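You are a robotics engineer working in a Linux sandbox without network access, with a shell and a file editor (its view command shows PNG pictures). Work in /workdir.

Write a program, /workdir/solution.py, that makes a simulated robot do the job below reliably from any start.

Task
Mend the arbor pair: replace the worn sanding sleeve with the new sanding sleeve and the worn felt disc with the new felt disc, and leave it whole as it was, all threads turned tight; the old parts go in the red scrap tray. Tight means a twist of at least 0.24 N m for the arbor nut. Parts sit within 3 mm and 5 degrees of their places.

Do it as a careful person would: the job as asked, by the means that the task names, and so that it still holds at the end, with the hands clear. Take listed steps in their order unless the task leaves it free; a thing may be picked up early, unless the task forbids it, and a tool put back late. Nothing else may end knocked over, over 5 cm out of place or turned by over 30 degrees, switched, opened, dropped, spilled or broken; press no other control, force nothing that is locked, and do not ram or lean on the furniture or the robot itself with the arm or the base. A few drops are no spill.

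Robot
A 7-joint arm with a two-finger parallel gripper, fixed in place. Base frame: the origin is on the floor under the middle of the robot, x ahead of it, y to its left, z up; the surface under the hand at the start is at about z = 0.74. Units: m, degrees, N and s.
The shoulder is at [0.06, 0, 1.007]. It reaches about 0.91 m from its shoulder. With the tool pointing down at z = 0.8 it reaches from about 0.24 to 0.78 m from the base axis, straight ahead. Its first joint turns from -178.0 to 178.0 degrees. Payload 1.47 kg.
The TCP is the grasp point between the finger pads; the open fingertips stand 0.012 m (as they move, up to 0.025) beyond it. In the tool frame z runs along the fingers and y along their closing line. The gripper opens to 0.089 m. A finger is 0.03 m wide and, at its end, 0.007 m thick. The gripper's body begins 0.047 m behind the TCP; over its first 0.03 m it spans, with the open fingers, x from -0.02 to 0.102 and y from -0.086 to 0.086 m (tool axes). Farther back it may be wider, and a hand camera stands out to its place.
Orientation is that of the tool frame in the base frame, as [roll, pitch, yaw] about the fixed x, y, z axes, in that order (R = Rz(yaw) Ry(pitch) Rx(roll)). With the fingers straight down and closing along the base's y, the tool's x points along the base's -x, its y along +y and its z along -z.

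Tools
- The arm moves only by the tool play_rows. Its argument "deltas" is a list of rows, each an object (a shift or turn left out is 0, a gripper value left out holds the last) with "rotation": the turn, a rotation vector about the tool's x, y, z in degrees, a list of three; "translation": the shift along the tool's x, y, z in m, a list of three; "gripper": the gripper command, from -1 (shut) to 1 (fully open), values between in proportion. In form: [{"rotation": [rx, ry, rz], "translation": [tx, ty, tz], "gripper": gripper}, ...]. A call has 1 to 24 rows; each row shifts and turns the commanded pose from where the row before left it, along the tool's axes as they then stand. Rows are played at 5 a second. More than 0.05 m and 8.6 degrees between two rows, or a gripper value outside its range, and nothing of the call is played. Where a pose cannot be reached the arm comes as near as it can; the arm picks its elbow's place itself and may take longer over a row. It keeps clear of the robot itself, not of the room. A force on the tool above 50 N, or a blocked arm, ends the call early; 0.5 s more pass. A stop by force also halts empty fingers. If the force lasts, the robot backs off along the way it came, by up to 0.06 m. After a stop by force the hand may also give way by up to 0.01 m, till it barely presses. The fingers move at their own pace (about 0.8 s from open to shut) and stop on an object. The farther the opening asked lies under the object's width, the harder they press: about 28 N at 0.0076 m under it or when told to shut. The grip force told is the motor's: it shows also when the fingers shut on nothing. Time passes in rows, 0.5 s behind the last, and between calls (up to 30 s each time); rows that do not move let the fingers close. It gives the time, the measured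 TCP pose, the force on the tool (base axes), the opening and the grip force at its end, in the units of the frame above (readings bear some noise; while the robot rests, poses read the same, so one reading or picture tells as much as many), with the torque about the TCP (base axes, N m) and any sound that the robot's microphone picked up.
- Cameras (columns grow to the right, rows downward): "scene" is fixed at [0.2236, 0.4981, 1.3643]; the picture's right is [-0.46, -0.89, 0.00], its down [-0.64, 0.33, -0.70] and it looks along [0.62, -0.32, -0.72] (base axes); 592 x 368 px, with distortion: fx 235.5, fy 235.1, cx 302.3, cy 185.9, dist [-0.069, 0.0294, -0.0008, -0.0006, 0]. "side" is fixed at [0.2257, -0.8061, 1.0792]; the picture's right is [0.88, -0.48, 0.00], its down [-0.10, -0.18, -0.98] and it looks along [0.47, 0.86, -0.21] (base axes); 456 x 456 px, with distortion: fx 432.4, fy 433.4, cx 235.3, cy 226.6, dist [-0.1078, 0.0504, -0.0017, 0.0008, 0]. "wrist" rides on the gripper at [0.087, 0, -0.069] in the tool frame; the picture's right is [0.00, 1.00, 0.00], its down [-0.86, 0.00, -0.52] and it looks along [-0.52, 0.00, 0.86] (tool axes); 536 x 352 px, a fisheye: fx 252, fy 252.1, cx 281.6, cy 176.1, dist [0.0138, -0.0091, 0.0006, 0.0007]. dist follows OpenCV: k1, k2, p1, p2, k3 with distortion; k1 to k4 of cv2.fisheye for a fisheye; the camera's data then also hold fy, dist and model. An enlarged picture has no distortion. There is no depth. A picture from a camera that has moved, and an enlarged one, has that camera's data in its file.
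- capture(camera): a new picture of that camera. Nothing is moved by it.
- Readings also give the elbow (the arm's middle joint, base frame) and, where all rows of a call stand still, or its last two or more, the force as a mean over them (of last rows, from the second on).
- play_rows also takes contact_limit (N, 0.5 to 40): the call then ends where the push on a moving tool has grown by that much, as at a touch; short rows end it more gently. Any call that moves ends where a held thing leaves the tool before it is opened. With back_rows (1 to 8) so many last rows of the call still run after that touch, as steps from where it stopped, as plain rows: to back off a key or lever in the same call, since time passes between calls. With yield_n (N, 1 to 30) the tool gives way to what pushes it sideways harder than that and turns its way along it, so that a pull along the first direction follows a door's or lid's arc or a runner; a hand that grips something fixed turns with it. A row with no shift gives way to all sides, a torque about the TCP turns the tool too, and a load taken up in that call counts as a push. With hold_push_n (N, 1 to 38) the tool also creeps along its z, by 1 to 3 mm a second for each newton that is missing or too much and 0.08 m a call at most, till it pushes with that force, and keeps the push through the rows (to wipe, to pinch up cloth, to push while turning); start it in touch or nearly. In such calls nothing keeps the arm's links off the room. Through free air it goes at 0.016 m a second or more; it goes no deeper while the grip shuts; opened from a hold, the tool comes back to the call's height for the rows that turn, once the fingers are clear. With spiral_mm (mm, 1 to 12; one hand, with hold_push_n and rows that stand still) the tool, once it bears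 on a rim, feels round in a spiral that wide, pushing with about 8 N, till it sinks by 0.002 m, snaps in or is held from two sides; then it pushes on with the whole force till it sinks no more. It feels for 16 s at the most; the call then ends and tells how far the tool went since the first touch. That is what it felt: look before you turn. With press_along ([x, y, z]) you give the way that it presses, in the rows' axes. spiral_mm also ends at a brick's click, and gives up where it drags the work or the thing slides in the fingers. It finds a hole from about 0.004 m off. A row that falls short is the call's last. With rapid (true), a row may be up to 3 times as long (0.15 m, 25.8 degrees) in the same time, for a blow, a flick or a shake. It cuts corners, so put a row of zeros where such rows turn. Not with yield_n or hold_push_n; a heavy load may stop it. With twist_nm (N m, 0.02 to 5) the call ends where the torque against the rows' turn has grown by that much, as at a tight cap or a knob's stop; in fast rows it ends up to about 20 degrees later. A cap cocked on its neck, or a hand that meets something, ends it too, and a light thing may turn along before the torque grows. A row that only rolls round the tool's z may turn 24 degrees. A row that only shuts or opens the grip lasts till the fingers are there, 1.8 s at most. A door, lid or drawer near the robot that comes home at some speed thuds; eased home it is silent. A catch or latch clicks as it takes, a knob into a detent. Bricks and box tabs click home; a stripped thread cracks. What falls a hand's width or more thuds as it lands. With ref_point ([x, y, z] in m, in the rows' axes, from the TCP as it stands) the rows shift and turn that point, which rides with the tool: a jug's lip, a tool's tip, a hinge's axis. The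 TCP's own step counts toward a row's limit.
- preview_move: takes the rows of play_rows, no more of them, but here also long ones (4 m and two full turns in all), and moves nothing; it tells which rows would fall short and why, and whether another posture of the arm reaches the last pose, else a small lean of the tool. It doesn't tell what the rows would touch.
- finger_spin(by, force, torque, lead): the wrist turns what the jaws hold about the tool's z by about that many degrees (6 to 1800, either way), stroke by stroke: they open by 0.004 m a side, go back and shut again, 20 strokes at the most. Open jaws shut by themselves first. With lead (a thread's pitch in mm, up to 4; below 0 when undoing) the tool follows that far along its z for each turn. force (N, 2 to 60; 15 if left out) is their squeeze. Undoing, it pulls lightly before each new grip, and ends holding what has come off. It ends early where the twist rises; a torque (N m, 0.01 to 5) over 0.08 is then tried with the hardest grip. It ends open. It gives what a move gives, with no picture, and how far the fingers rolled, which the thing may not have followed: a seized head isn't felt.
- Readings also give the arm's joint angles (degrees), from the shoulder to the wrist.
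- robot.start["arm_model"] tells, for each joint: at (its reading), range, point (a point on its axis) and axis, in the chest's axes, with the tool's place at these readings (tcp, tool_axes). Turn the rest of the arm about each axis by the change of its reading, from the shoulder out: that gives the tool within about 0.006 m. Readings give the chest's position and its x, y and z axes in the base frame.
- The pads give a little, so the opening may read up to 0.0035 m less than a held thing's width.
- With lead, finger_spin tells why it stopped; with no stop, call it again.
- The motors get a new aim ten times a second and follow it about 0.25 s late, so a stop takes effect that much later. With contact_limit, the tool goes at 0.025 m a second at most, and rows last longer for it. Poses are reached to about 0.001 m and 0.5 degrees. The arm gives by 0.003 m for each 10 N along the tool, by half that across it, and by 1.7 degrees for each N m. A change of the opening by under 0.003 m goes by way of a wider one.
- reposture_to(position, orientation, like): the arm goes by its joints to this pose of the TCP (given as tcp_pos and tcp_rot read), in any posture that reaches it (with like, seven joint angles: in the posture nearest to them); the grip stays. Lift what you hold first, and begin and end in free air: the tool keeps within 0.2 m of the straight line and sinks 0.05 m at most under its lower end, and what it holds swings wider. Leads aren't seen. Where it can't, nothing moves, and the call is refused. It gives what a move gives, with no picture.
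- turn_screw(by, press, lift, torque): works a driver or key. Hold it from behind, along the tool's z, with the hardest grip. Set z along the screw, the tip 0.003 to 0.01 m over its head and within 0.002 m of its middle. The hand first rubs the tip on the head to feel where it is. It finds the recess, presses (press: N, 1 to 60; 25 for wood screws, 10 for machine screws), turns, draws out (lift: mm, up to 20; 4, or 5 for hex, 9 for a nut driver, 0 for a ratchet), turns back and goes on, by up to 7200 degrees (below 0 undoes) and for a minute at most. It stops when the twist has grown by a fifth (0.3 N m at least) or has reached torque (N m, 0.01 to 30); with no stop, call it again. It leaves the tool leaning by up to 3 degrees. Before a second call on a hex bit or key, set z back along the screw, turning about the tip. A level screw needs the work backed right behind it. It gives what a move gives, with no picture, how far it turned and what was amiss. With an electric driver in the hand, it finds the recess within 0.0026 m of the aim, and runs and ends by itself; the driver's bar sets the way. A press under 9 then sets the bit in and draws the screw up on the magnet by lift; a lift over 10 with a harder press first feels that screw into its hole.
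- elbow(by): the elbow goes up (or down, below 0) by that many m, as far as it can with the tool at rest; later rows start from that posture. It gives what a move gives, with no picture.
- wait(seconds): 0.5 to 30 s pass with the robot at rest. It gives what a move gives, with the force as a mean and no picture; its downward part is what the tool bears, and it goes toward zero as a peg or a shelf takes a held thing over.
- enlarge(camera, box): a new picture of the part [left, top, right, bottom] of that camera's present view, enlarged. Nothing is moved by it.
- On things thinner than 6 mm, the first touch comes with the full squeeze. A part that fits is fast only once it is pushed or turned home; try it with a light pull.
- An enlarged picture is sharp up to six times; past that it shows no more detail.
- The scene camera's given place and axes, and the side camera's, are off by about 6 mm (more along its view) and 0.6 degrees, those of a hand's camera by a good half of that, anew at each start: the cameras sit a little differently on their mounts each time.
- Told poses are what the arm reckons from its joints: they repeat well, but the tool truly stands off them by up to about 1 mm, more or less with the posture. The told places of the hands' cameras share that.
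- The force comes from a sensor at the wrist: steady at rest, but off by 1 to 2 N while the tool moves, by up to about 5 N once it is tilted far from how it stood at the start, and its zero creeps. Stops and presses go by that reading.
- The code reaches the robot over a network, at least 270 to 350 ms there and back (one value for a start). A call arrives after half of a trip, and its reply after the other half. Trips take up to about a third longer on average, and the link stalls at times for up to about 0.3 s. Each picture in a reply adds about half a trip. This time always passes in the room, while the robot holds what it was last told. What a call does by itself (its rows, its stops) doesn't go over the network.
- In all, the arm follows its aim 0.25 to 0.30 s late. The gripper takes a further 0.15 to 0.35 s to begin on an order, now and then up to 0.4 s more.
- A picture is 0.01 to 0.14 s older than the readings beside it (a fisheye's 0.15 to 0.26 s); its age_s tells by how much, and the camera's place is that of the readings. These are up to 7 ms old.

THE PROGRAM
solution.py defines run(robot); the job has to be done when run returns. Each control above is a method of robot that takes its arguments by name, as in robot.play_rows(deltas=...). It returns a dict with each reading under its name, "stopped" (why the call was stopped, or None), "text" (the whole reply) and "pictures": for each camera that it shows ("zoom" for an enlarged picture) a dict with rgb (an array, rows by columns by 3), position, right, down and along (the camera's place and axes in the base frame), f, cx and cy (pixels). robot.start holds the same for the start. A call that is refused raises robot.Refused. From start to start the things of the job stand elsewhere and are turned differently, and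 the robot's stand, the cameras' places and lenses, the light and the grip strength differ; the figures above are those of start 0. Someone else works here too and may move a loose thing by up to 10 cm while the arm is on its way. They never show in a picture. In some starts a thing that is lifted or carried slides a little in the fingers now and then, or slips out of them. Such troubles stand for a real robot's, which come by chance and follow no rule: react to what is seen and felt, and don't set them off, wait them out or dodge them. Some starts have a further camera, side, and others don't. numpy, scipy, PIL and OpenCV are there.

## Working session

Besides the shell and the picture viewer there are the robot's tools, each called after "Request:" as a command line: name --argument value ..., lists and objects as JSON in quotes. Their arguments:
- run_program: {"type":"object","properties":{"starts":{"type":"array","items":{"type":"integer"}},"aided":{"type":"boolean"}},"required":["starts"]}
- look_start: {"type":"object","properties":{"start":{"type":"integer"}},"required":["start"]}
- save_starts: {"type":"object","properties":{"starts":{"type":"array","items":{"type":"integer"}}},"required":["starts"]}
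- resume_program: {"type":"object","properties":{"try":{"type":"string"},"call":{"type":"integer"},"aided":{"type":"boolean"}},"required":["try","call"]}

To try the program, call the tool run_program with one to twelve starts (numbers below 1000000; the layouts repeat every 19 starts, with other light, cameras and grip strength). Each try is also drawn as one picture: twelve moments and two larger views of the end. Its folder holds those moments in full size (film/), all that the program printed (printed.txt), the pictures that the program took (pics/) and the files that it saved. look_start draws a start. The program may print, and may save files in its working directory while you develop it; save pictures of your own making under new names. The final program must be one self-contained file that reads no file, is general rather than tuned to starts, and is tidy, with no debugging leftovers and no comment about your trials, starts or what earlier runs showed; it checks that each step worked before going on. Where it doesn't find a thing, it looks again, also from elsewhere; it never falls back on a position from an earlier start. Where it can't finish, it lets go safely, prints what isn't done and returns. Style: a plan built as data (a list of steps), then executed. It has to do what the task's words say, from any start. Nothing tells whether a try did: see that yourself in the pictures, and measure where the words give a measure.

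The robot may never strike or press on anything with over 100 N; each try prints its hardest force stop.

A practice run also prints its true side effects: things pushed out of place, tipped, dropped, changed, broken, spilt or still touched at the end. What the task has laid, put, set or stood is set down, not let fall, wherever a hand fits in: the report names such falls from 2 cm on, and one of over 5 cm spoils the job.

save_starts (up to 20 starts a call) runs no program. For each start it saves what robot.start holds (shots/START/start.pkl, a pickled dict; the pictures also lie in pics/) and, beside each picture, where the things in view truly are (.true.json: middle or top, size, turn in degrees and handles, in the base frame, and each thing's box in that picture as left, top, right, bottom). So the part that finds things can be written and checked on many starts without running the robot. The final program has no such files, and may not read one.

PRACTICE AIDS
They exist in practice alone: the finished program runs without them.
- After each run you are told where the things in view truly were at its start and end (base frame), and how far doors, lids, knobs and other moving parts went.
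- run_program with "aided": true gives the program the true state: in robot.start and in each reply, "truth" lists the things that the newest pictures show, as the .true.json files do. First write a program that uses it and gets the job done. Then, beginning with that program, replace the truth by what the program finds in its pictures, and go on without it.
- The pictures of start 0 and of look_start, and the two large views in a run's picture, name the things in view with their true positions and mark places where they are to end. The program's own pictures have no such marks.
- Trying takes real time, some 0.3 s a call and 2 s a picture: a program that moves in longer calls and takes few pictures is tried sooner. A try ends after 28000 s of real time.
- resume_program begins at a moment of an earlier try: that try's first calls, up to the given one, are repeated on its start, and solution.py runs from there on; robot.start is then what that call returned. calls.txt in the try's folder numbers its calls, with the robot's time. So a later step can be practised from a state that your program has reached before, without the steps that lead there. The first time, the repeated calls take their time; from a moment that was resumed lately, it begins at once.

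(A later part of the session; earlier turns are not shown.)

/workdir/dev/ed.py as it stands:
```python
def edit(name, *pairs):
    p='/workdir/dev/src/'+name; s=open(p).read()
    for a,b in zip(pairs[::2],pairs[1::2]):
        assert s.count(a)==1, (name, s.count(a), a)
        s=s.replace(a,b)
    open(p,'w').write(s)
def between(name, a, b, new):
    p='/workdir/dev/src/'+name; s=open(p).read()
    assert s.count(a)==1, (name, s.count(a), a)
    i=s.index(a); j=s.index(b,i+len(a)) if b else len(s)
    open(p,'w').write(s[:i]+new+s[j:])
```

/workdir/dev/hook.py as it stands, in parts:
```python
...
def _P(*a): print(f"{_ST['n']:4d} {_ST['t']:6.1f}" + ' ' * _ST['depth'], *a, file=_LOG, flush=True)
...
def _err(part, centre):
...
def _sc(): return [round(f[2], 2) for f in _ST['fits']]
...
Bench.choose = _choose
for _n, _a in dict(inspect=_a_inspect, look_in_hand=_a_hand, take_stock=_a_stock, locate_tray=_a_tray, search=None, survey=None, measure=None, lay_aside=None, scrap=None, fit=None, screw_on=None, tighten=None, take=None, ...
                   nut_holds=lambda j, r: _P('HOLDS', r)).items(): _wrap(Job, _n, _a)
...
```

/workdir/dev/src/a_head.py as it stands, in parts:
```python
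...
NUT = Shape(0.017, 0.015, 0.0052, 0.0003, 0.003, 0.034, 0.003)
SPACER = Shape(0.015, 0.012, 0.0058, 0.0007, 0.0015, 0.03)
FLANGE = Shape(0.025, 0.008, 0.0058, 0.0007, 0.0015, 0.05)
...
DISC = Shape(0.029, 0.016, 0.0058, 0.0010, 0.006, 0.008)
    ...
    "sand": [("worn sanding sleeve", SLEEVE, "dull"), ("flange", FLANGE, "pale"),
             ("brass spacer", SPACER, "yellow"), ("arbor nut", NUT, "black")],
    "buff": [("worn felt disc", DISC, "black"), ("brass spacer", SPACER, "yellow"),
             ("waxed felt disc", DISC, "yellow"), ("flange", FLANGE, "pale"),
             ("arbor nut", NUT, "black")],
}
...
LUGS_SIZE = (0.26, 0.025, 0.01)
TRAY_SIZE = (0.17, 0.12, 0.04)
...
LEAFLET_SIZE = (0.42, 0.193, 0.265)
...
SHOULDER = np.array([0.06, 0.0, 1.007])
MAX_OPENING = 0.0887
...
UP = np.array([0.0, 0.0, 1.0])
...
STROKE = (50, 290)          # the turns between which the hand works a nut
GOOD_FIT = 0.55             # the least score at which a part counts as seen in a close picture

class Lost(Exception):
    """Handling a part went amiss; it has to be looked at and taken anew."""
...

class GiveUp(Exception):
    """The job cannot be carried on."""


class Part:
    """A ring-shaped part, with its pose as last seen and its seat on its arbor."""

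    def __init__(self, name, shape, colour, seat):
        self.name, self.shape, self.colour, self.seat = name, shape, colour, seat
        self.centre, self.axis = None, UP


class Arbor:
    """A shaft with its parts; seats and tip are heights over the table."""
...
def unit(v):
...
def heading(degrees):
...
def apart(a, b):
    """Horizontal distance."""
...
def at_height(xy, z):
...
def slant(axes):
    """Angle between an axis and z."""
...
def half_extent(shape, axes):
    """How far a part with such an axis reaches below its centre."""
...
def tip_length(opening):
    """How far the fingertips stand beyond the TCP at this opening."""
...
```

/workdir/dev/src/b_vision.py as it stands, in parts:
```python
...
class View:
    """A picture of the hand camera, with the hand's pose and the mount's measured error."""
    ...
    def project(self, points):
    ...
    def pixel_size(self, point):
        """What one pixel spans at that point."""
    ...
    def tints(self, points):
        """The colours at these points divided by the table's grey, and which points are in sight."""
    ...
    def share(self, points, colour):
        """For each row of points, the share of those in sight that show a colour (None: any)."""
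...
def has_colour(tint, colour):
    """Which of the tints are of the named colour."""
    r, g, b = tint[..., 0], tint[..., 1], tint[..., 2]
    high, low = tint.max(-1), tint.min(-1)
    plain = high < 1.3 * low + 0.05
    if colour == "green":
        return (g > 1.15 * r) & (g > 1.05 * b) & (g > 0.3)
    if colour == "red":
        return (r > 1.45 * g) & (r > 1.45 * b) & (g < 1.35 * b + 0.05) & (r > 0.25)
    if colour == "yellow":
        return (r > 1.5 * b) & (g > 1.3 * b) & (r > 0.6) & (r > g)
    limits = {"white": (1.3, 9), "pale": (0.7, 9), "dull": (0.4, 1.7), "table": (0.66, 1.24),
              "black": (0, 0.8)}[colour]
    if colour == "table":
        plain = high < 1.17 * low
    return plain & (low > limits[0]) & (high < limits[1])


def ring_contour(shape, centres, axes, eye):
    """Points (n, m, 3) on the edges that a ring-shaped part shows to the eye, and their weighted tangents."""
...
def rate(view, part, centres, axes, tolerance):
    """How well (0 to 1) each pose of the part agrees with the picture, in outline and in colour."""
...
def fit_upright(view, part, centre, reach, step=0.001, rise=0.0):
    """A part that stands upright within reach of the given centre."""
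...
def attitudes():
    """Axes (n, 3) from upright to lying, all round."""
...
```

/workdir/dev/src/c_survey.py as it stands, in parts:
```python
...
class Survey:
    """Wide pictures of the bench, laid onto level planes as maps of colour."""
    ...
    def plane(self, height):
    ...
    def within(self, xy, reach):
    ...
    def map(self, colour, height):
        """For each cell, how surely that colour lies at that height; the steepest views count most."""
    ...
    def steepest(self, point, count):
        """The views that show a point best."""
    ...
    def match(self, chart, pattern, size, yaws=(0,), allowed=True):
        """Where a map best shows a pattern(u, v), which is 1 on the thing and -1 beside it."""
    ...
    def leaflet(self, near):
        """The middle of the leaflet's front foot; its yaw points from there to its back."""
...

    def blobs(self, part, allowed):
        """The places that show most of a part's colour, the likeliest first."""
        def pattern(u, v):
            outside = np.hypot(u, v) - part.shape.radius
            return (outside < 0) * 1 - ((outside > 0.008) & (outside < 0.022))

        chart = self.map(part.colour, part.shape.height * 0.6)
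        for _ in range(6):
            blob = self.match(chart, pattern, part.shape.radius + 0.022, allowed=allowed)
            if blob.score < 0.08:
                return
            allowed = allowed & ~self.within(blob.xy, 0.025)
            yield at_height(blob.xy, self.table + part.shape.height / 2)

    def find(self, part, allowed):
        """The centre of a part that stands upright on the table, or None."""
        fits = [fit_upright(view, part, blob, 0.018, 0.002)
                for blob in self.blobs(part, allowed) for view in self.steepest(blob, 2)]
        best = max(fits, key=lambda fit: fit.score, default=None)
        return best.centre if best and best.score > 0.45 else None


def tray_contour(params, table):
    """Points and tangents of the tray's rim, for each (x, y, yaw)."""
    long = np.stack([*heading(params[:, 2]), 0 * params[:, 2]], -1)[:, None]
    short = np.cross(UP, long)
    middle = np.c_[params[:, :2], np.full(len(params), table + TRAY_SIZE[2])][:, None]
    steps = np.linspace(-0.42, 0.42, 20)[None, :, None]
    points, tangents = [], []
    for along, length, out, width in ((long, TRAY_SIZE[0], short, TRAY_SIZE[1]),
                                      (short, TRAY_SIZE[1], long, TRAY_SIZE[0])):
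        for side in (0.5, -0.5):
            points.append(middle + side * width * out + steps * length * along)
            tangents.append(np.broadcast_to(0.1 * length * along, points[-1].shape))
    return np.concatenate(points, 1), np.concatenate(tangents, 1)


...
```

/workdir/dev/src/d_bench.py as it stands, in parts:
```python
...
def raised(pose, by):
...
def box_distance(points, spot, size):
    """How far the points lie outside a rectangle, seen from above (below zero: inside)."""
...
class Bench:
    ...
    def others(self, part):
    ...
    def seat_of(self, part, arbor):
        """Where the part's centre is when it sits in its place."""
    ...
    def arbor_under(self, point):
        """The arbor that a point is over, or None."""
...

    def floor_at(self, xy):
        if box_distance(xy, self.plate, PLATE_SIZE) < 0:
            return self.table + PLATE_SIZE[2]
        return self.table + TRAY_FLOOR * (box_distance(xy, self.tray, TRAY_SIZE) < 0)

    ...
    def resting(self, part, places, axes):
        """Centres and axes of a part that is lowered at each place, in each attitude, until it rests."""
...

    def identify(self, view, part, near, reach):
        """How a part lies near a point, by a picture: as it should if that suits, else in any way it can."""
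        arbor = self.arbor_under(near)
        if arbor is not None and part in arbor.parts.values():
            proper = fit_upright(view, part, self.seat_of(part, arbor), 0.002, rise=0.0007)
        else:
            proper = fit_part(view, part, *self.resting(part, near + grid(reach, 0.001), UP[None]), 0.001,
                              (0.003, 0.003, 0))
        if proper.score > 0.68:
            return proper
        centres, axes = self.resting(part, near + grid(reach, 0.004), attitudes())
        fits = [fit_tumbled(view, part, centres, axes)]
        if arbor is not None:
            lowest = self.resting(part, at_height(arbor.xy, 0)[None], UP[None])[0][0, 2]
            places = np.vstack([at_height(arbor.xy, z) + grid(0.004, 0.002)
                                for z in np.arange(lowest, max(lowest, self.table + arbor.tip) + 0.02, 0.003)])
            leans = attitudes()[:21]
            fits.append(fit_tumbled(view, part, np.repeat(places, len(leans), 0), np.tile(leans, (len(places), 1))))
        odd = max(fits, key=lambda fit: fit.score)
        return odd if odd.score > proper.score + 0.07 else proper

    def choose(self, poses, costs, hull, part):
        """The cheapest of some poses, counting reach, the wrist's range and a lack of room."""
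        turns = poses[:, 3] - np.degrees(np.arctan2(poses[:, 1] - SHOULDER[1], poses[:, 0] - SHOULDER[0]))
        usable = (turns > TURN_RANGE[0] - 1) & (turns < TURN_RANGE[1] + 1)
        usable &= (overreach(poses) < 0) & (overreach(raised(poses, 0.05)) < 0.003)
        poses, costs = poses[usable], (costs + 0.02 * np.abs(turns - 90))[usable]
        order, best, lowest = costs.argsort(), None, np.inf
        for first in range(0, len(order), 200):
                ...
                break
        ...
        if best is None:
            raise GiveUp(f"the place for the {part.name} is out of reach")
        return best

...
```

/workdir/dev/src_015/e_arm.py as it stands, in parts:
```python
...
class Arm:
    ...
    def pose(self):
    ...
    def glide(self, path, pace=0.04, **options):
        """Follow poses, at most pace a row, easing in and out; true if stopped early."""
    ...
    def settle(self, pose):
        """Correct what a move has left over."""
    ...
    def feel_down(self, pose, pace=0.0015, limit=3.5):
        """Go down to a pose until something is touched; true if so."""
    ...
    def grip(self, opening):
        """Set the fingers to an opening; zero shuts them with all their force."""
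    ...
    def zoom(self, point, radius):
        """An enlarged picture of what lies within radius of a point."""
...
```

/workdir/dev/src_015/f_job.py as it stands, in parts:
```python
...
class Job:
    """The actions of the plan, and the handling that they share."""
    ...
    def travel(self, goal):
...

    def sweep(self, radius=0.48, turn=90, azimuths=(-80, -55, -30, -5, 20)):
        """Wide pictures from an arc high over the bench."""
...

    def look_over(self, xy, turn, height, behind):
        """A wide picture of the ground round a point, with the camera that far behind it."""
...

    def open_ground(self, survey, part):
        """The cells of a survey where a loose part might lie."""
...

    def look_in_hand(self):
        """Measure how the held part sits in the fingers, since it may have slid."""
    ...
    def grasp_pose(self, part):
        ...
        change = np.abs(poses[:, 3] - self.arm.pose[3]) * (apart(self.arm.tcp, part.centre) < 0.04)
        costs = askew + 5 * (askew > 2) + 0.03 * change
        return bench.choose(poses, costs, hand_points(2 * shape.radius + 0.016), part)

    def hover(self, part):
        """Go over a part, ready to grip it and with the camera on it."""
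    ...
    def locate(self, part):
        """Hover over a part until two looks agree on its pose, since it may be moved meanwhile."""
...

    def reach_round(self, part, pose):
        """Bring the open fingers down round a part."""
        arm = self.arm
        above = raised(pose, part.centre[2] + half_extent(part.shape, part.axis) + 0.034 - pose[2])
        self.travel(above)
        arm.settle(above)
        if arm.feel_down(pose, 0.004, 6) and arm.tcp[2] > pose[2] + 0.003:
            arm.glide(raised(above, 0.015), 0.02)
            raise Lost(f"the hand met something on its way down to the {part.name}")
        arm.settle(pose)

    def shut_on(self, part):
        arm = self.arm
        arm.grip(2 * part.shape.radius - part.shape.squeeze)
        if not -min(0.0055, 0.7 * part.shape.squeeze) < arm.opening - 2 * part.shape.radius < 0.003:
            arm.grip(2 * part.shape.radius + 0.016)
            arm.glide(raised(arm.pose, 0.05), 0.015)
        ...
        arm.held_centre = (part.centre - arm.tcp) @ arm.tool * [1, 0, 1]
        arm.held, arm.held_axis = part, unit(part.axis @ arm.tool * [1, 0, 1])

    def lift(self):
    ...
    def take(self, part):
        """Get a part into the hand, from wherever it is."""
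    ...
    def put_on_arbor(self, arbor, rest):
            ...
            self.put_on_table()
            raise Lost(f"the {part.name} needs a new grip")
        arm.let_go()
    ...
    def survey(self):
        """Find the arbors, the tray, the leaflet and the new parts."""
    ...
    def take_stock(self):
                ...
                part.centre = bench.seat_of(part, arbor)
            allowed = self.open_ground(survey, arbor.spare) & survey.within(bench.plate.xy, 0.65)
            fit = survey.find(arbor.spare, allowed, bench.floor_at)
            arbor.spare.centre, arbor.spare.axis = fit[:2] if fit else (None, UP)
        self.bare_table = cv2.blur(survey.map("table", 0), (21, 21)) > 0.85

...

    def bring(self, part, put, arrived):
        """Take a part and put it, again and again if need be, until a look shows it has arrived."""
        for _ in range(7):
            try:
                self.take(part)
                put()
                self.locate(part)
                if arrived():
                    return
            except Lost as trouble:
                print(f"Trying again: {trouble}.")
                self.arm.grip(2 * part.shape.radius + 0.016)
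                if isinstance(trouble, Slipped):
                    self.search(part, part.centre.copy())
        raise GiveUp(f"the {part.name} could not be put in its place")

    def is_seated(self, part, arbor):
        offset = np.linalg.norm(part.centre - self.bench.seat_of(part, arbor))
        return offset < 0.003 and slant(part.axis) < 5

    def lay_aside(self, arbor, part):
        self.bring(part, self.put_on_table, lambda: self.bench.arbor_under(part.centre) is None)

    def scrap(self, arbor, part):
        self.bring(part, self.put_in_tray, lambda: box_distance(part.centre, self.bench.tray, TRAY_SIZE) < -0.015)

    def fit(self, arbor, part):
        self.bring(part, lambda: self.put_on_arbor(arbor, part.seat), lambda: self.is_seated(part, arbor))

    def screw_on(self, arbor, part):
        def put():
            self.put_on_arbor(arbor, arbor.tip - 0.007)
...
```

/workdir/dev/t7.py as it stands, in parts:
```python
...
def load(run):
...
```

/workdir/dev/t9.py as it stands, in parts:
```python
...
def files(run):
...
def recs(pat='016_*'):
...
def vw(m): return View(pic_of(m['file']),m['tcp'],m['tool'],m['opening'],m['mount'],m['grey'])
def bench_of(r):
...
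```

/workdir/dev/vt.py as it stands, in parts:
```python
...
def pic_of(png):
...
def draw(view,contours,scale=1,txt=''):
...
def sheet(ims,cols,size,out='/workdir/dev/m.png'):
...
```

```bash
cd /workdir; cat > dev/t13.py <<'E'
exec(open('/workdir/dev/t9.py').read())
for i,r in enumerate(recs()):
    if r['kind']!='zoom' or r['run'][-2:]=='52': continue
    t=r['truth']
    if t['name'] not in ('brass spacer','arbor nut','waxed felt disc') or t['tilt'] not in (0,180) or t['centre'][2]<0.7: continue
    b=bench_of(r); part=b.arbors[r['key'][0]].parts[r['key'][1]]; v=vw(r)
    c=np.array(t['centre']); f=fit_upright(v,Part('',part.shape,None,0),c,0.003)
    points,_=ring_contour(part.shape,f.centre[None],UP[None],v.eye)
    face=(points[:,0:48:4]+points[:,48:72:2])/2
    tf,s=v.tints(face); ar,_=v.tints((c*[1,1,0]+[0,0,.74]+np.c_[heading(np.arange(0,360,30)).T*0.04,np.zeros(12)])[None])
    print(r['run'][-2:],t['name'],t['tilt'],round(f.score,2),np.median(tf[0],0),np.median(tf[0],0)*v.grey,'around',np.median(ar[0],0),'share',v.share(face,part.colour), round(v.pixel_size(c)*1000,2))
E
python3 dev/t13.py | sort -k2,3
```

```text
39 arbor nut 180 0.52 [0.56 0.57 0.61] [79.02 80.05 90.55] around [0.89 0.89 0.9 ] share [1.] 0.25
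39 arbor nut 180 0.66 [0.52 0.53 0.57] [73.27 74.05 83.39] around [0.82 0.82 0.82] share [1.] 0.27
42 arbor nut 0 0.66 [0.62 0.63 0.68] [89.48 89.91 97.44] around [0.95 0.95 0.96] share [1.] 0.27
42 arbor nut 0 0.75 [0.53 0.54 0.57] [77.19 76.59 82.62] around [1.03 1.05 1.04] share [1.] 0.25
42 arbor nut 180 0.59 [0.84 0.86 0.93] [121.78 121.9  133.21] around [1.12 1.12 1.12] share [0.] 0.29
42 arbor nut 180 0.62 [0.42 0.42 0.44] [60.46 59.48 63.54] around [1.01 1.01 1.01] share [1.] 0.26
44 arbor nut 0 0.67 [0.69 0.69 0.74] [93.62 92.58 96.84] around [0.98 0.99 0.96] share [1.] 0.32
44 arbor nut 0 0.73 [0.4  0.39 0.41] [54.   52.25 53.99] around [0.96 0.95 0.91] share [1.] 0.3
49 arbor nut 0 0.51 [0.65 0.65 0.7 ] [87.08 90.36 96.53] around [0.97 0.96 0.95] share [1.] 0.29
49 arbor nut 0 0.72 [0.5  0.51 0.54] [67.31 70.53 74.88] around [1.1  1.07 1.06] share [1.] 0.28
49 arbor nut 0 0.75 [0.34 0.34 0.35] [45.58 46.54 49.25] around [0.88 0.87 0.86] share [1.] 0.27
49 arbor nut 0 0.8 [0.49 0.5  0.53] [66.67 69.5  73.85] around [1.09 1.1  1.1 ] share [1.] 0.32
54 arbor nut 0 0.73 [0.5  0.51 0.54] [67.55 66.9  67.83] around [0.98 0.98 0.98] share [1.] 0.27
54 arbor nut 0 0.76 [0.54 0.55 0.58] [72.97 72.16 73.11] around [1.07 1.07 1.07] share [1.] 0.25
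39 brass spacer 0 0.81 [1.66 1.36 0.68] [232.74 191.77 100.13] around [1.09 1.09 1.09] share [1.] 0.25
39 brass spacer 0 0.86 [1.82 1.79 1.51] [254.99 251.19 222.65] around [0.99 0.99 0.99] share [0.] 0.28
42 brass spacer 0 0.81 [1.32 1.1  0.54] [191.54 156.19  77.95] around [0.63 0.63 0.64] share [1.] 0.24
42 brass spacer 0 0.84 [1.34 1.1  0.54] [194.41 157.14  78.05] around [0.44 0.44 0.44] share [1.] 0.26
42 brass spacer 180 0.83 [1.76 1.78 1.22] [254.98 253.83 175.8 ] around [1.19 1.19 1.2 ] share [0.25] 0.25
42 brass spacer 180 0.84 [1.72 1.73 1.33] [248.6  245.71 191.08] around [1.15 1.16 1.15] share [0.] 0.28
47 brass spacer 0 0.8 [1.82 1.59 0.83] [247.27 213.29 106.26] around [0.78 0.82 0.77] share [1.] 0.23
47 brass spacer 0 0.8 [1.85 1.71 1.01] [251.77 229.6  128.18] around [0.75 0.75 0.71] share [1.] 0.23
49 brass spacer 0 0.82 [1.42 1.15 0.55] [191.81 159.67  76.83] around [1.08 1.07 1.06] share [1.] 0.29
49 brass spacer 0 0.85 [1.78 1.77 1.73] [240.16 244.57 239.98] around [0.99 0.98 0.97] share [0.] 0.3
49 brass spacer 180 0.81 [1.75 1.56 0.89] [235.8  215.86 123.95] around [0.99 1.   0.99] share [1.] 0.25
49 brass spacer 180 0.85 [1.79 1.6  0.92] [241.05 221.64 127.98] around [1.02 1.02 1.02] share [1.] 0.28
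54 brass spacer 180 0.83 [1.8  1.52 0.76] [241.3  200.37  96.55] around [1.09 1.09 1.08] share [1.] 0.25
54 brass spacer 180 0.84 [1.68 1.42 0.71] [225.54 187.16  89.39] around [1.03 1.04 1.04] share [1.] 0.26
54 brass spacer 180 0.85 [1.85 1.85 1.29] [248.83 244.17 163.58] around [1.08 1.08 1.08] share [0.17] 0.28
54 brass spacer 180 0.85 [1.87 1.9  1.62] [251.4  250.07 204.05] around [1.07 1.07 1.07] share [0.] 0.27
39 waxed felt disc 0 0.85 [1.58 1.29 0.63] [221.94 181.78  92.36] around [0.94 0.93 0.92] share [1.] 0.27
39 waxed felt disc 0 0.86 [1.5  1.24 0.61] [210.44 174.92  89.93] around [0.8  0.79 0.79] share [1.] 0.24
42 waxed felt disc 0 0.84 [1.71 1.49 0.79] [247.44 211.71 113.25] around [0.99 0.98 0.98] share [1.] 0.25
42 waxed felt disc 0 0.85 [1.57 1.34 0.67] [226.95 190.47  97.16] around [0.93 0.92 0.91] share [1.] 0.27
49 waxed felt disc 0 0.81 [1.7  1.4  0.68] [229.89 193.93  94.09] around [0.87 0.87 0.87] share [1.] 0.27
49 waxed felt disc 0 0.87 [1.47 1.23 0.6 ] [198.82 169.94  82.81] around [0.76 0.76 0.76] share [1.] 0.24
54 waxed felt disc 180 0.84 [1.53 1.24 0.57] [205.73 163.84  71.83] around [0.66 0.72 0.62] share [1.] 0.27
54 waxed felt disc 180 0.87 [1.44 1.17 0.54] [193.06 154.8   68.14] around [0.59 0.64 0.59] share [1.] 0.24
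```

```bash
cd /workdir; python3 - <<'E'
exec(open('/workdir/dev/ed.py').read())
edit('a_head.py','''             ("brass spacer", SPACER, "yellow"), ("arbor nut", NUT, "black")],
    "buff": [("worn felt disc", DISC, "black"), ("brass spacer", SPACER, "yellow"),
             ("waxed felt disc", DISC, "yellow"), ("flange", FLANGE, "pale"),
             ("arbor nut", NUT, "black")],''','''             ("brass spacer", SPACER, "brass"), ("arbor nut", NUT, "dark")],
    "buff": [("worn felt disc", DISC, "black"), ("brass spacer", SPACER, "brass"),
             ("waxed felt disc", DISC, "yellow"), ("flange", FLANGE, "pale"),
             ("arbor nut", NUT, "dark")],''',
'''        self.centre, self.axis = None, UP

''','''        self.centre, self.axis = None, UP
        self.balked = []        # the hand's yaws at which it could not get round the part

''')
edit('b_vision.py','''    if colour == "yellow":
        return (r > 1.5 * b) & (g > 1.3 * b) & (r > 0.6) & (r > g)
    limits = {"white": (1.3, 9), "pale": (0.7, 9), "dull": (0.4, 1.7), "table": (0.66, 1.24),
              "black": (0, 0.8)}[colour]''','''    if colour == "yellow":
        return (r > 1.5 * b) & (g > 1.3 * b) & (r > 0.45) & (r > 0.95 * g)
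    if colour == "brass":   # its face may glare
        return has_colour(tint, "yellow") | (r > 1.55)
    limits = {"white": (1.3, 9), "pale": (0.7, 9), "dull": (0.4, 1.7), "table": (0.66, 1.24),
              "dark": (0, 1), "black": (0, 0.8)}[colour]''')
edit('d_bench.py','''        odd = max(fits, key=lambda fit: fit.score)
        return odd if odd.score > proper.score + 0.07 else proper
''','''        return max(proper, *(fit._replace(score=fit.score - 0.05) for fit in fits), key=lambda fit: fit.score)
''')
E
cat > dev/t14.py <<'E'
exec(open('/workdir/dev/t9.py').read())
def open_ground(bench,survey,part):
        allowed = survey.within(SHOULDER, 0.85) & ~survey.within(SHOULDER, 0.24)
        if bench.leaflet is not None:
            offset = survey.xy - bench.leaflet.xy
            depth, aside = offset @ heading(bench.leaflet.yaw), np.abs(offset @ heading(bench.leaflet.yaw + 90))
            allowed &= (depth < 0) | (aside > LEAFLET_SIZE[0] / 2 + 0.25 * depth)
        for arbor in bench.arbors.values():
            allowed &= ~survey.within(arbor.xy, 0.03)
        for other in bench.others(part):
            allowed &= ~survey.within(other.centre, 0.012)
        if part.colour == "red":
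            allowed &= box_distance(survey.xy, bench.tray, TRAY_SIZE) > 0.015
        return allowed
ims=[]
for i,r in enumerate(recs()):
    if r['kind']!='wide' or r['run'][-2:]=='52': continue
    t=r['truth']
    if t is None or t['centre'][2]<0.7: continue
    b=bench_of(r); part=b.arbors[r['key'][0]].parts[r['key'][1]]; v=vw(r); tc=np.array(t['centre'])
    s=Survey([v],b.table); bl=list(s.blobs(part,open_ground(b,s,part)&s.within(r['near'],0.3)))
    d=[apart(x,tc)*1000 for x in bl]
    ok=[k for k,x in enumerate(d) if x<20]
    if not ok or ok[0]>1:
        print(r['run'][-2:],t['name'],t['tilt'],'moved',round(apart(tc,r['near'])*1000),'rank',ok[:1],np.round(d))
    if not ok:
        im=draw(v,[],1,t['name']); 
        for x in bl: cv2.circle(im,tuple(int(q) for q in v.project(x)),6,(0,0,255),1)
        cv2.circle(im,tuple(int(q) for q in v.project(tc)),22,(0,255,0),1); ims.append(im)
sheet(ims[:12],4,480,'/tmp/w.png'); print(len(ims))
E
python3 dev/t14.py
```

```text
39 worn sanding sleeve 8 moved 24 rank [] [212. 275.  43. 154.  24. 124.]
39 worn sanding sleeve 8 moved 24 rank [] [253.  87.  24. 157. 123. 158.]
39 new sanding sleeve 90 moved 269 rank [] [209. 173.]
39 flange 14 moved 40 rank [2] [200. 144.   1. 268.  28. 126.]
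39 brass spacer 90 moved 40 rank [4] [276.  61.  89.  74.   2. 123.]
39 worn felt disc 0 moved 22 rank [3] [ 93.  26. 112.  19. 183.  23.]
39 worn felt disc 0 moved 22 rank [2] [191. 212.  12.  39.  23. 106.]
42 worn sanding sleeve 17 moved 5 rank [] [135.  45. 230.  42. 133.  45.]
42 worn sanding sleeve 17 moved 5 rank [] [135. 273. 118.  46.  88.  43.]
44 worn sanding sleeve 0 moved 35 rank [2] [172. 187.  18. 168.  78.  50.]
44 worn sanding sleeve 0 moved 35 rank [] [184.  38.  54. 199. 162.  84.]
44 new felt disc 90 moved 202 rank [] [229. 340. 314. 246.  32. 214.]
44 new felt disc 90 moved 202 rank [] [232. 370. 218.  27. 318. 200.]
44 arbor nut 0 moved 171 rank [2] [337. 147.   6. 216. 111. 190.]
44 worn felt disc 18 moved 19 rank [] [160.  36. 141.  96. 164. 254.]
47 arbor nut 90 moved 43 rank [] [ 81.  63.  81.  23. 330. 132.]
47 brass spacer 0 moved 1 rank [] [ 57.  42. 136. 114. 142.  96.]
47 brass spacer 0 moved 1 rank [] [ 37. 133. 134.  49. 154. 142.]
49 flange 0 moved 37 rank [2] [173. 295.   2.  78.  99.  78.]
49 worn sanding sleeve 0 moved 18 rank [3] [151. 261. 114.  17.  57. 166.]
49 flange 180 moved 129 rank [4] [ 55. 219. 222.  68.   2. 179.]
49 flange 180 moved 129 rank [2] [ 70. 233.   2. 207.  58.  28.]
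54 worn sanding sleeve 90 moved 725 rank [] [799. 706. 818. 686. 692. 716.]
54 worn sanding sleeve 90 moved 725 rank [] [584. 442. 792. 915. 715. 679.]
54 arbor nut 146 moved 23 rank [3] [316. 241.  46.   4. 279. 265.]
54 flange 180 moved 81 rank [2] [343.  65.   1. 342. 226. 139.]
14
```

View /tmp/w.png

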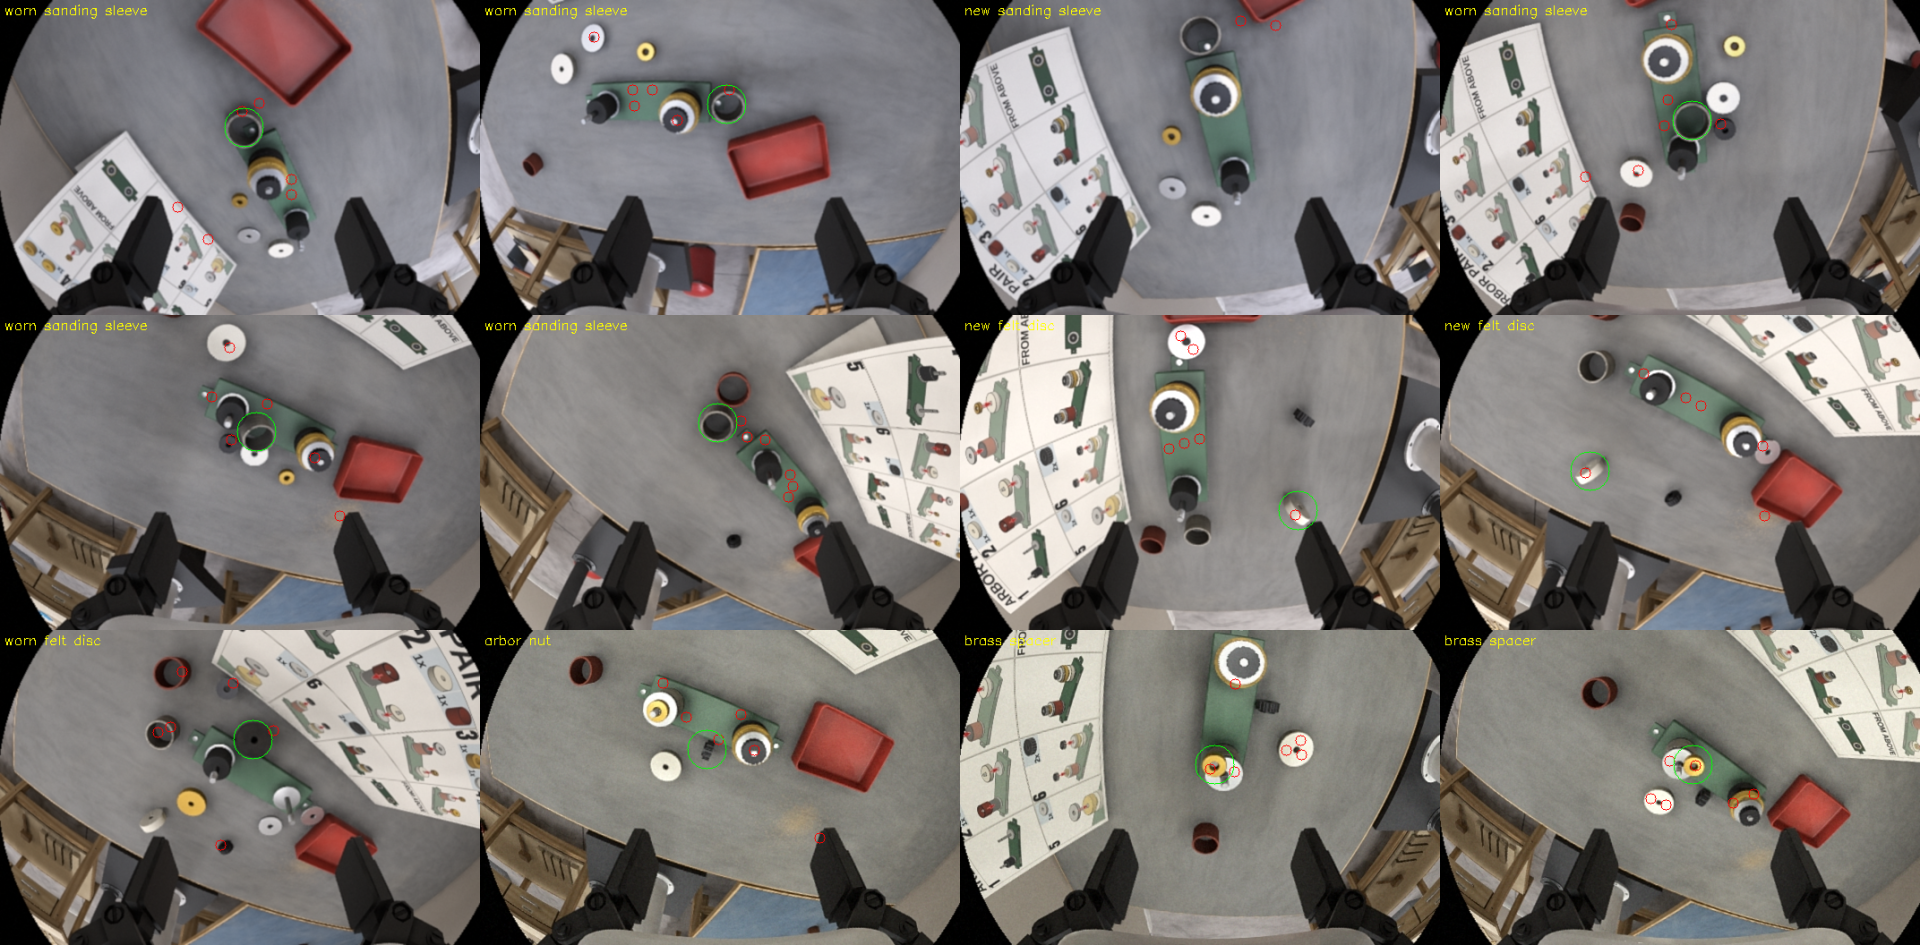

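```bash
cd /workdir; python3 - <<'E'
exec(open('/workdir/dev/ed.py').read())
edit('b_vision.py','plain = high < 1.3 * low + 0.05','plain = high < 1.17 * low + 0.04')
edit('d_bench.py','''    def identify(self''','''    def suspects(self, view, part, allowed):
        """The places in a wide picture that look most like a part, upright or lying."""
        survey, width = Survey([view], self.table), int(2 * part.shape.radius / Survey.CELL) + 1
        tinged = cv2.blur(survey.map(part.colour, part.shape.height * 0.6), (width, width)) > 0.08
        places = survey.plane(0)[tinged & allowed(survey)]
        axes = attitudes()[[0, *range(-12, 0)]]
        poses = [self.resting(part, places[first:first + 300], axes) for first in range(0, len(places), 300)]
        if not poses:
            return
        centres, axes = (np.vstack(column) for column in zip(*poses))
        scores = rate(view, part, centres, axes, 0.002)
        for _ in range(4):
            centre = centres[scores.argmax()]
            if scores.max() > 0.2:
                yield centre, scores.max()
            scores[np.linalg.norm(centres - centre, axis=1) < 0.025] = 0

    def identify(self''')
s=open('/workdir/dev/t14.py').read()
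s=s.replace("s=Survey([v],b.table); bl=list(s.blobs(part,open_ground(b,s,part)&s.within(r['near'],0.3)))","t0=time.time(); bs=list(b.suspects(v,part,lambda s:open_ground(b,s,part)&s.within(r['near'],0.3))); bl=[x[0] for x in bs]; T.append(time.time()-t0)").replace("ims=[]","ims=[]; T=[]; S=[]").replace("np.round(d))","np.round(d),np.array([x[1] for x in bs]))\n    else: S.append(bs[ok[0]][1])").replace("ok[0]>1","ok[0]>0")+"print(np.percentile(T,[50,90,100]),np.percentile(S,[0,10,50]),len(S))\n"
open('/workdir/dev/t14.py','w').write(s)
E
(python3 dev/t10.py > /tmp/o2.txt 2>&1 &); timeout 570 python3 dev/t14.py; cat /tmp/o2.txt
```

```text
39 new sanding sleeve 90 moved 269 rank [] [] []
42 worn sanding sleeve 17 moved 5 rank [1] [32.  4. 77. 42.] [0.54 0.53 0.52 0.52]
42 worn felt disc 0 moved 7 rank [3] [305. 280.  86.  10.] [0.51 0.45 0.45 0.44]
44 new felt disc 90 moved 202 rank [1] [264.   6. 303. 257.] [0.52 0.46 0.45 0.42]
44 arbor nut 0 moved 171 rank [3] [385. 296. 115.   0.] [0.65 0.63 0.62 0.61]
47 brass spacer 0 moved 1 rank [] [113. 179.  51. 192.] [0.42 0.4  0.4  0.35]
47 brass spacer 0 moved 1 rank [] [ 28. 251. 106. 235.] [0.56 0.49 0.41 0.36]
49 arbor nut 0 moved 114 rank [1] [329.   1. 341. 386.] [0.76 0.73 0.54 0.51]
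54 worn sanding sleeve 90 moved 725 rank [] [958. 989. 731. 797.] [0.65 0.61 0.5  0.44]
54 worn sanding sleeve 90 moved 725 rank [] [983. 917. 656. 826.] [0.69 0.67 0.52 0.46]
54 new felt disc 0 moved 17 rank [] [112. 102.  43.  20.] [0.44 0.38 0.37 0.36]
54 new felt disc 0 moved 17 rank [] [120. 118. 159. 140.] [0.61 0.59 0.57 0.47]
54 arbor nut 146 moved 23 rank [2] [235. 200.   7. 154.] [0.78 0.63 0.63 0.51]
54 arbor nut 146 moved 23 rank [1] [241.   6. 130.  24.] [0.76 0.53 0.46 0.45]
54 flange 180 moved 81 rank [1] [58.  1. 16. 64.] [0.89 0.89 0.79 0.77]
7
[1.18 1.97 2.69] [0.43 0.62 0.8 ] 91
('arbor nut', 'arbor') 23 mean [0.71 0.71 0.01] min [0.32 0.33] max 0.11
('arbor nut', 'table') 20 mean [0.79 0.79 0.01] min [0.78 0.78] max 0.02
('brass spacer', 'arbor') 20 mean [0.68 0.68 0.02] min [0.62 0.62] max 0.15
('brass spacer', 'table') 20 mean [0.84 0.84 0.04] min [0.83 0.82] max 0.14
('flange', 'arbor') 20 mean [0.73 0.72 0.02] min [0.68 0.68] max 0.04
('flange', 'table') 22 mean [0.79 0.79 0.1 ] min [0.76 0.78] max 0.55
('new felt disc', 'arbor') 5 mean [0.74 0.73 0.01] min [0.73 0.72] max 0.02
('new felt disc', 'table') 6 mean [0.87 0.87 0.02] min [0.84 0.85] max 0.03
('new sanding sleeve', 'arbor') 5 mean [0.83 0.82 0.02] min [0.82 0.81] max 0.03
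('new sanding sleeve', 'table') 7 mean [0.87 0.87 0.03] min [0.84 0.84] max 0.05
('waxed felt disc', 'arbor') 10 mean [0.71 0.71 0.03] min [0.7 0.7] max 0.07
('waxed felt disc', 'table') 10 mean [0.85 0.85 0.03] min [0.85 0.85] max 0.04
('worn felt disc', 'arbor') 5 mean [0.71 0.7  0.03] min [0.69 0.68] max 0.04
('worn felt disc', 'table') 5 mean [0.86 0.86 0.02] min [0.85 0.85] max 0.04
('worn sanding sleeve', 'arbor') 5 mean [0.71 0.71 0.03] min [0.68 0.69] max 0.04
('worn sanding sleeve', 'table') 5 mean [0.83 0.84 2.36] min [0.81 0.82] max 4.94
```

```bash
cd /workdir; python3 - <<'E'
exec(open('/workdir/dev/t9.py').read())
ims=[]
for run in sorted(glob.glob('runs/016_*')):
    o=pickle.load(open(run+'/over.pkl','rb')); r=pickle.load(open(run+'/recs.pkl','rb'))[0]
    fs=files(run); views=[View(pic_of(f),*x,r['mount'],r['grey']) for f,x in zip(fs,o['views'])]
    s=Survey(views,0.74); pts=s.plane(0); tot=0; W=1e-9
    for v in views:
        t,seen=v.tints(pts); w=(seen*unit(v.eye-pts)[...,2]**16)[...,None]; tot=tot+w*t; W=W+w
    im=np.clip(tot/W*140,0,255).astype(np.uint8)[...,::-1].copy()
    cs,_=cv2.findContours(o['bare'].astype(np.uint8),cv2.RETR_LIST,cv2.CHAIN_APPROX_NONE); cv2.drawContours(im,cs,-1,(0,255,0),1)
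    for R in (0.35,0.665,0.85):
        cs,_=cv2.findContours(s.within(SHOULDER,R).astype(np.uint8),cv2.RETR_LIST,cv2.CHAIN_APPROX_NONE); cv2.drawContours(im,cs,-1,(0,0,255),1)
    ims.append(im[::-1,::-1])
sheet(ims,4,463,'/tmp/w.png')
E
```

```text
(no output)
```

View /tmp/w.png

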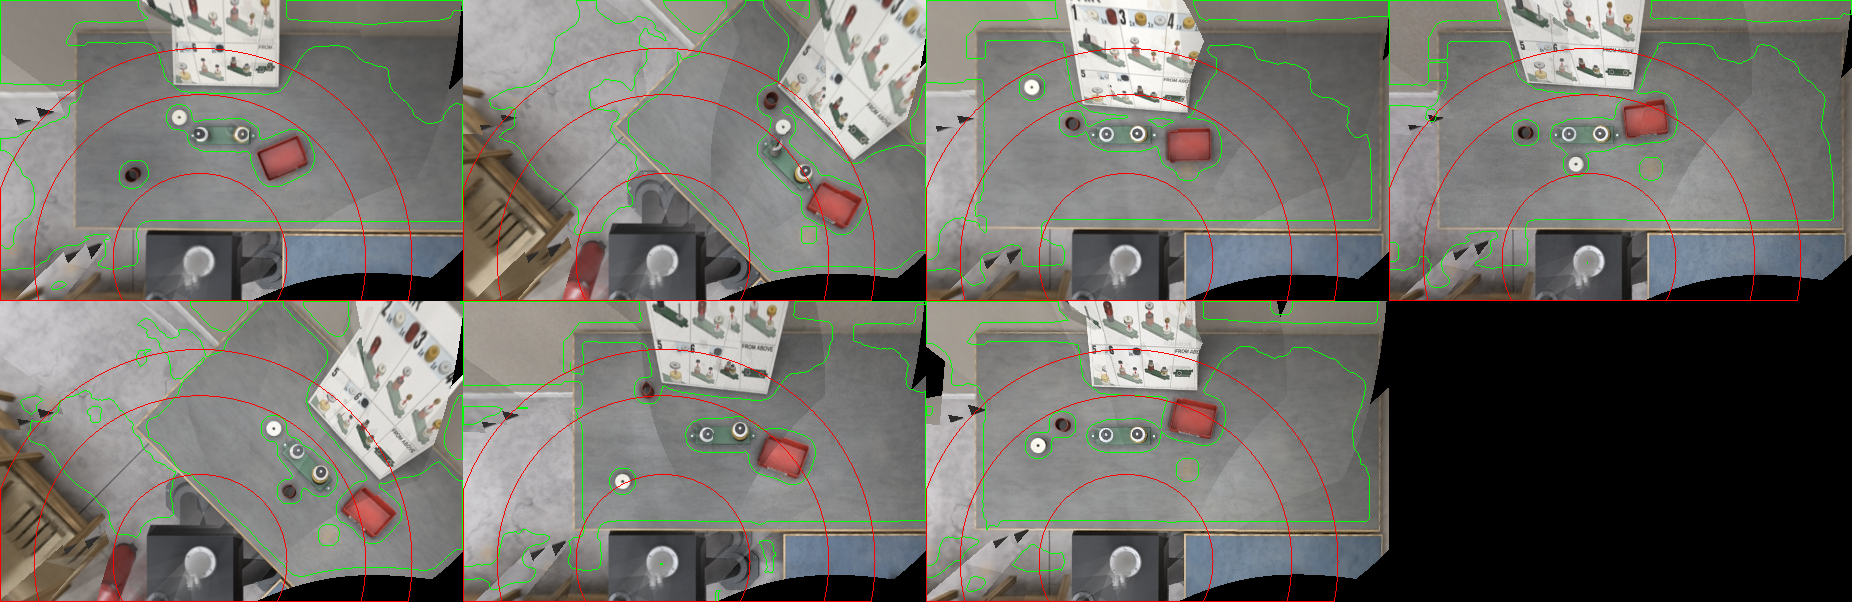

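```bash
cd /workdir; python3 - <<'E'
exec(open('/workdir/dev/ed.py').read())
edit('a_head.py','''class GiveUp(Exception):
    """The job cannot be carried on."""
''','''class GiveUp(Exception):
    """The job cannot be carried on."""


class OutOfReach(GiveUp):
    """The arm has no pose for that place."""
''','''GOOD_FIT = 0.55''','''SWEEP = (-80, -55, -30, -5, 20)     # azimuths from which the whole bench is seen
GOOD_FIT = 0.55''')
between('c_survey.py','    def blobs(self','\n\ndef tray_contour','''    def find(self, part, allowed):
        """The centre of a part that stands upright on the table, or None."""
        def pattern(u, v):
            outside = np.hypot(u, v) - part.shape.radius
            return (outside < 0) * 1 - ((outside > 0.008) & (outside < 0.022))

        chart, fits = self.map(part.colour, part.shape.height * 0.6), []
        for _ in range(6):
            blob = self.match(chart, pattern, part.shape.radius + 0.022, allowed=allowed)
            if blob.score < 0.08:
                break
            allowed = allowed & ~self.within(blob.xy, 0.025)
            centre = at_height(blob.xy, self.table + part.shape.height / 2)
            fits += [fit_upright(view, part, centre, 0.018, 0.002) for view in self.steepest(centre, 2)]
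        best = max(fits, key=lambda fit: fit.score, default=None)
        return best.centre if best and best.score > 0.45 else None
''')
between('d_bench.py','    def suspects(self','    def identify','''    def suspects(self, view, part, allowed):
        """The places in a wide picture that look most like a part, upright or lying."""
        survey, width = Survey([view], self.table), int(2 * part.shape.radius / Survey.CELL) + 1
        tinged = cv2.blur(survey.map(part.colour, part.shape.height * 0.6), (width, width)) > 0.08
        places, axes = survey.plane(0)[tinged & allowed], attitudes()[[0, *range(-12, 0)]]
        if len(places) == 0:
            return
        batches = [self.resting(part, batch, axes) for batch in np.array_split(places, len(places) // 300 + 1)]
        centres, axes = (np.vstack(column) for column in zip(*batches))
        scores = rate(view, part, centres, axes, 0.002)
        for _ in range(4):
            centre = centres[scores.argmax()]
            if scores.max() > 0.3:
                yield centre
            scores[np.linalg.norm(centres - centre, axis=1) < 0.025] = 0

''')
edit('d_bench.py','fit.score - 0.05','fit.score - 0.06','raise GiveUp(f"the place for','raise OutOfReach(f"the place for',
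'''    def floor_at(self''','''    def home_of(self, part):
        return next(arbor for arbor in self.arbors.values() if part in arbor.parts.values())

    def floor_at(self''',
'''        arbor = self.arbor_under(near)
        if arbor is not None and part in arbor.parts.values():
''','''        arbor = self.home_of(part)
        at_home = self.arbor_under(near) is arbor
        if at_home:
''','''        if arbor is not None:
            lowest''','''        if at_home:
            lowest''')
edit('f_job.py','azimuths=(-80, -55, -30, -5, 20)','azimuths=SWEEP')
between('f_job.py','    def open_ground(self','    def look_in_hand','''    def open_ground(self, part):
        """The cells of the overview where a loose part might lie."""
        bench, survey = self.bench, self.overview
        allowed = survey.within(SHOULDER, 0.92) & ~survey.within(SHOULDER, 0.24)
        if bench.leaflet is not None:
            offset = survey.xy - bench.leaflet.xy
            depth, aside = offset @ heading(bench.leaflet.yaw), np.abs(offset @ heading(bench.leaflet.yaw + 90))
            allowed &= (depth < 0) | (aside > LEAFLET_SIZE[0] / 2 + 0.25 * depth)
        for arbor in bench.arbors.values():
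            allowed &= ~survey.within(arbor.xy, 0.03)
        for other in bench.others(part):
            allowed &= ~survey.within(other.centre, 0.012)
        if part.colour == "red":
            allowed &= np.abs(box_distance(survey.xy, bench.tray, TRAY_SIZE)) > 0.015
        return allowed

    def look_at(self, part, near):
        """How a part lies near a point, by an enlarged picture."""
        return self.bench.identify(self.arm.zoom(near, part.shape.radius + 0.032), part, near, 0.016)

    def inspect(self, part):
        """Look closely where a part should be; update its pose, and say whether it is there."""
        fit = self.look_at(part, part.centre)
        if fit.score > GOOD_FIT:
            part.centre, part.axis = fit.centre, fit.axis
        return fit.score > GOOD_FIT

    def confirm(self, part, fit):
        """Whether a part that was seen from afar is there indeed, by a look from just above."""
        part.centre, part.axis = fit.centre, fit.axis
        try:
            self.hover(part)
            if self.inspect(part):
                return True
        except OutOfReach:
            pass
        part.centre = None
        return False

    def search(self, part, near):
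        """Look for a part that is not where it was: nearby and on its arbor, then all over the bench."""
        bench, within, home = self.bench, self.overview.within, self.bench.home_of(part)
        part.centre, part.balked = None, []
        ground = self.open_ground(part) & (within(bench.plate.xy, 0.5) | within(near, 0.15))
        arc = sorted((SHOULDER[:2] + 0.58 * heading(angle) for angle in SWEEP), key=lambda xy: apart(xy, near))
        stations = [(near, 90, 0.22), (near, 210, 0.3)] + [(xy, turn, 0.33) for turn in (90, 40) for xy in arc]
        for xy, turn, height in stations:
            self.arm.grip(MAX_OPENING)
            view = self.look_over(xy, turn, height, 0.45 * height)
            places = [at_height(home.xy, bench.table + home.tip - 0.025)] * (apart(home.xy, xy) < 0.1)
            fits = []
            for place in (*places, *bench.suspects(view, part, ground & within(xy, 0.9 * height))):
                fits.append(self.look_at(part, place))
                if fits[-1].score > 0.68:
                    break
            fits.sort(key=lambda fit: -fit.score)
            if any(fit.score > 0.45 and self.confirm(part, fit) for fit in fits):
                return
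        raise GiveUp(f"the {part.name} is not to be found within reach")

''')
edit('f_job.py','''        costs = askew + 5 * (askew > 2) + 0.03 * change
''','''        costs = askew + 5 * (askew > 2) + 0.03 * change
        for yaw in part.balked:
            costs += 12 * np.cos(np.radians(poses[:, 3] - yaw)) ** 8
''','''            allowed = self.open_ground(survey, arbor.spare) & survey.within(bench.plate.xy, 0.65)
            fit = survey.find(arbor.spare, allowed, bench.floor_at)
            arbor.spare.centre, arbor.spare.axis = fit[:2] if fit else (None, UP)
''','''            allowed = self.open_ground(arbor.spare) & survey.within(bench.plate.xy, 0.65)
            allowed &= box_distance(survey.xy, bench.tray, TRAY_SIZE) > 0
            arbor.spare.centre = survey.find(arbor.spare, allowed)
''','''        arm.held, arm.held_axis = part, unit(part.axis @ arm.tool * [1, 0, 1])
''','''        arm.held, arm.held_axis, part.balked = part, unit(part.axis @ arm.tool * [1, 0, 1]), []
''')
between('f_job.py','    def reach_round(self','    def shut_on','''    def reach_round(self, part, pose):
        """Bring the open fingers down round a part, or as far as what lies beside it allows."""
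        arm, top = self.arm, part.centre[2] + half_extent(part.shape, part.axis)
        above = raised(pose, top + 0.034 - pose[2])
        self.travel(above)
        arm.settle(above)
        if not arm.feel_down(pose, 0.004, 6) or arm.tcp[2] < pose[2] + 0.003:
            arm.settle(pose)
        elif arm.tcp[2] - tip_length(arm.opening) < top - 0.0045 and self.bench.arbor_under(part.centre) is None:
            arm.glide(raised(arm.pose, tip_length(2 * part.shape.radius) - tip_length(arm.opening) + 0.001), 0.002)
        else:
            part.balked.append(pose[3])
            arm.glide(raised(above, 0.015), 0.02)
            raise Lost(f"the hand met something on its way down to the {part.name}")

''')
between('f_job.py','    def bring(self','    def scrap(','''    def bring(self, part, put, arrived):
        """Take a part and put it, again and again if need be, until a look shows it has arrived."""
        for _ in range(8):
            try:
                self.take(part)
                put()
            except Slipped as trouble:
                print(f"Looking for it: {trouble}.")
                self.arm.grip(2 * part.shape.radius + 0.016)
                self.arm.glide(raised(self.arm.pose, 0.05), 0.015)
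                self.search(part, part.centre)
            except Lost as trouble:
                print(f"Taking it anew: {trouble}.")
            self.locate(part)
            if arrived():
                return
        raise GiveUp(f"the {part.name} could not be put in its place")

    def is_aside(self, part):
        gap = min(box_distance(part.centre, self.bench.plate, LUGS_SIZE) - 0.02,
                  box_distance(part.centre, self.bench.tray, TRAY_SIZE))
        return gap > part.shape.radius and slant(part.axis) < 8

    def is_seated(self, part, arbor):
        offset = np.linalg.norm(part.centre - self.bench.seat_of(part, arbor))
        return offset < 0.003 and slant(part.axis) < 5

    def lay_aside(self, arbor, part):
        self.bring(part, self.put_on_table, lambda: self.is_aside(part))

''')
edit('f_job.py','''            raise Lost(f"the {part.name} needs a new grip")''','''            raise Lost(f"the {part.name} does not sit straight in the fingers")''')
E
python3 - <<'E'
s=open('/workdir/dev/hook.py').read()
s=s.replace("for _n, _a in dict(inspect","""def _a_look(job, r, part, near):
    _P('LOOK', part.name, near * 1000, _sc(), '->', r.centre * 1000, round(float(slant(r.axis))), round(r.score, 2), *_err(part, r.centre))
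_la = Job.look_at
def _look_at(self, part, near):
    r = _la(self, part, near)
    if part.centre is None or r.score < GOOD_FIT: _a_look(self, r, part, near)
    return r
Job.look_at = _look_at
for _n, _a in dict(confirm=None, inspect""")
open('/workdir/dev/hook.py','w').write(s)
E
dev/build.sh hook dev/drop.py; dev/lg.sh 015_start30 "stand_clear" 30; grep -n "STOP" runs/015_start30/ev.txt | tail -4 | cut -c1-400
```

```text
1575 solution.py
139 EXC stand_clear GiveUp('the arm was stopped on its way')
139 END cpu 10
134: 100  218.8   . play 17 {'contact_limit': 3.5}  [ 516.5 -214.2  766.3] [-179.9, 0.0, -115.3] F [-0.3, 0.1, 0.6] Tz -0.01 w 0.0299 27.9 q7 90.6 STOP stopped in row 9: the force on the tool changed by as much as was asked; the commanded pose now lies on the row's line, as far along as the tool got 
135: 101  220.4   . play 16 {'contact_limit': 2.5}  [ 516.5 -214.2  766.3] [180.0, 0.0, -115.3] F [-0.3, 0.2, 0.5] Tz 0.0 w 0.0299 27.6 q7 90.5 STOP stopped in row 4: the force on the tool changed by as much as was asked; the commanded pose now lies on the row's line, as far along as the tool got 
160: 115  249.2   . play 17 {'contact_limit': 3.5}  [ 320.4 -254.1  764.9] [179.9, 0.1, -134.3] F [0.1, 0.1, 0.4] Tz 0.0 w 0.0499 28.0 q7 88.0 STOP stopped in row 9: the force on the tool changed by as much as was asked; the commanded pose now lies on the row's line, as far along as the tool got 
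161: 116  250.7   . play 15 {'contact_limit': 2.5}  [ 320.3 -254.   764.9] [179.9, 0.1, -134.3] F [-0.3, 0.3, 0.6] Tz 0.0 w 0.0499 27.9 q7 88.0 STOP stopped in row 3: the force on the tool changed by as much as was asked; the commanded pose now lies on the row's line, as far along as the tool got 
```

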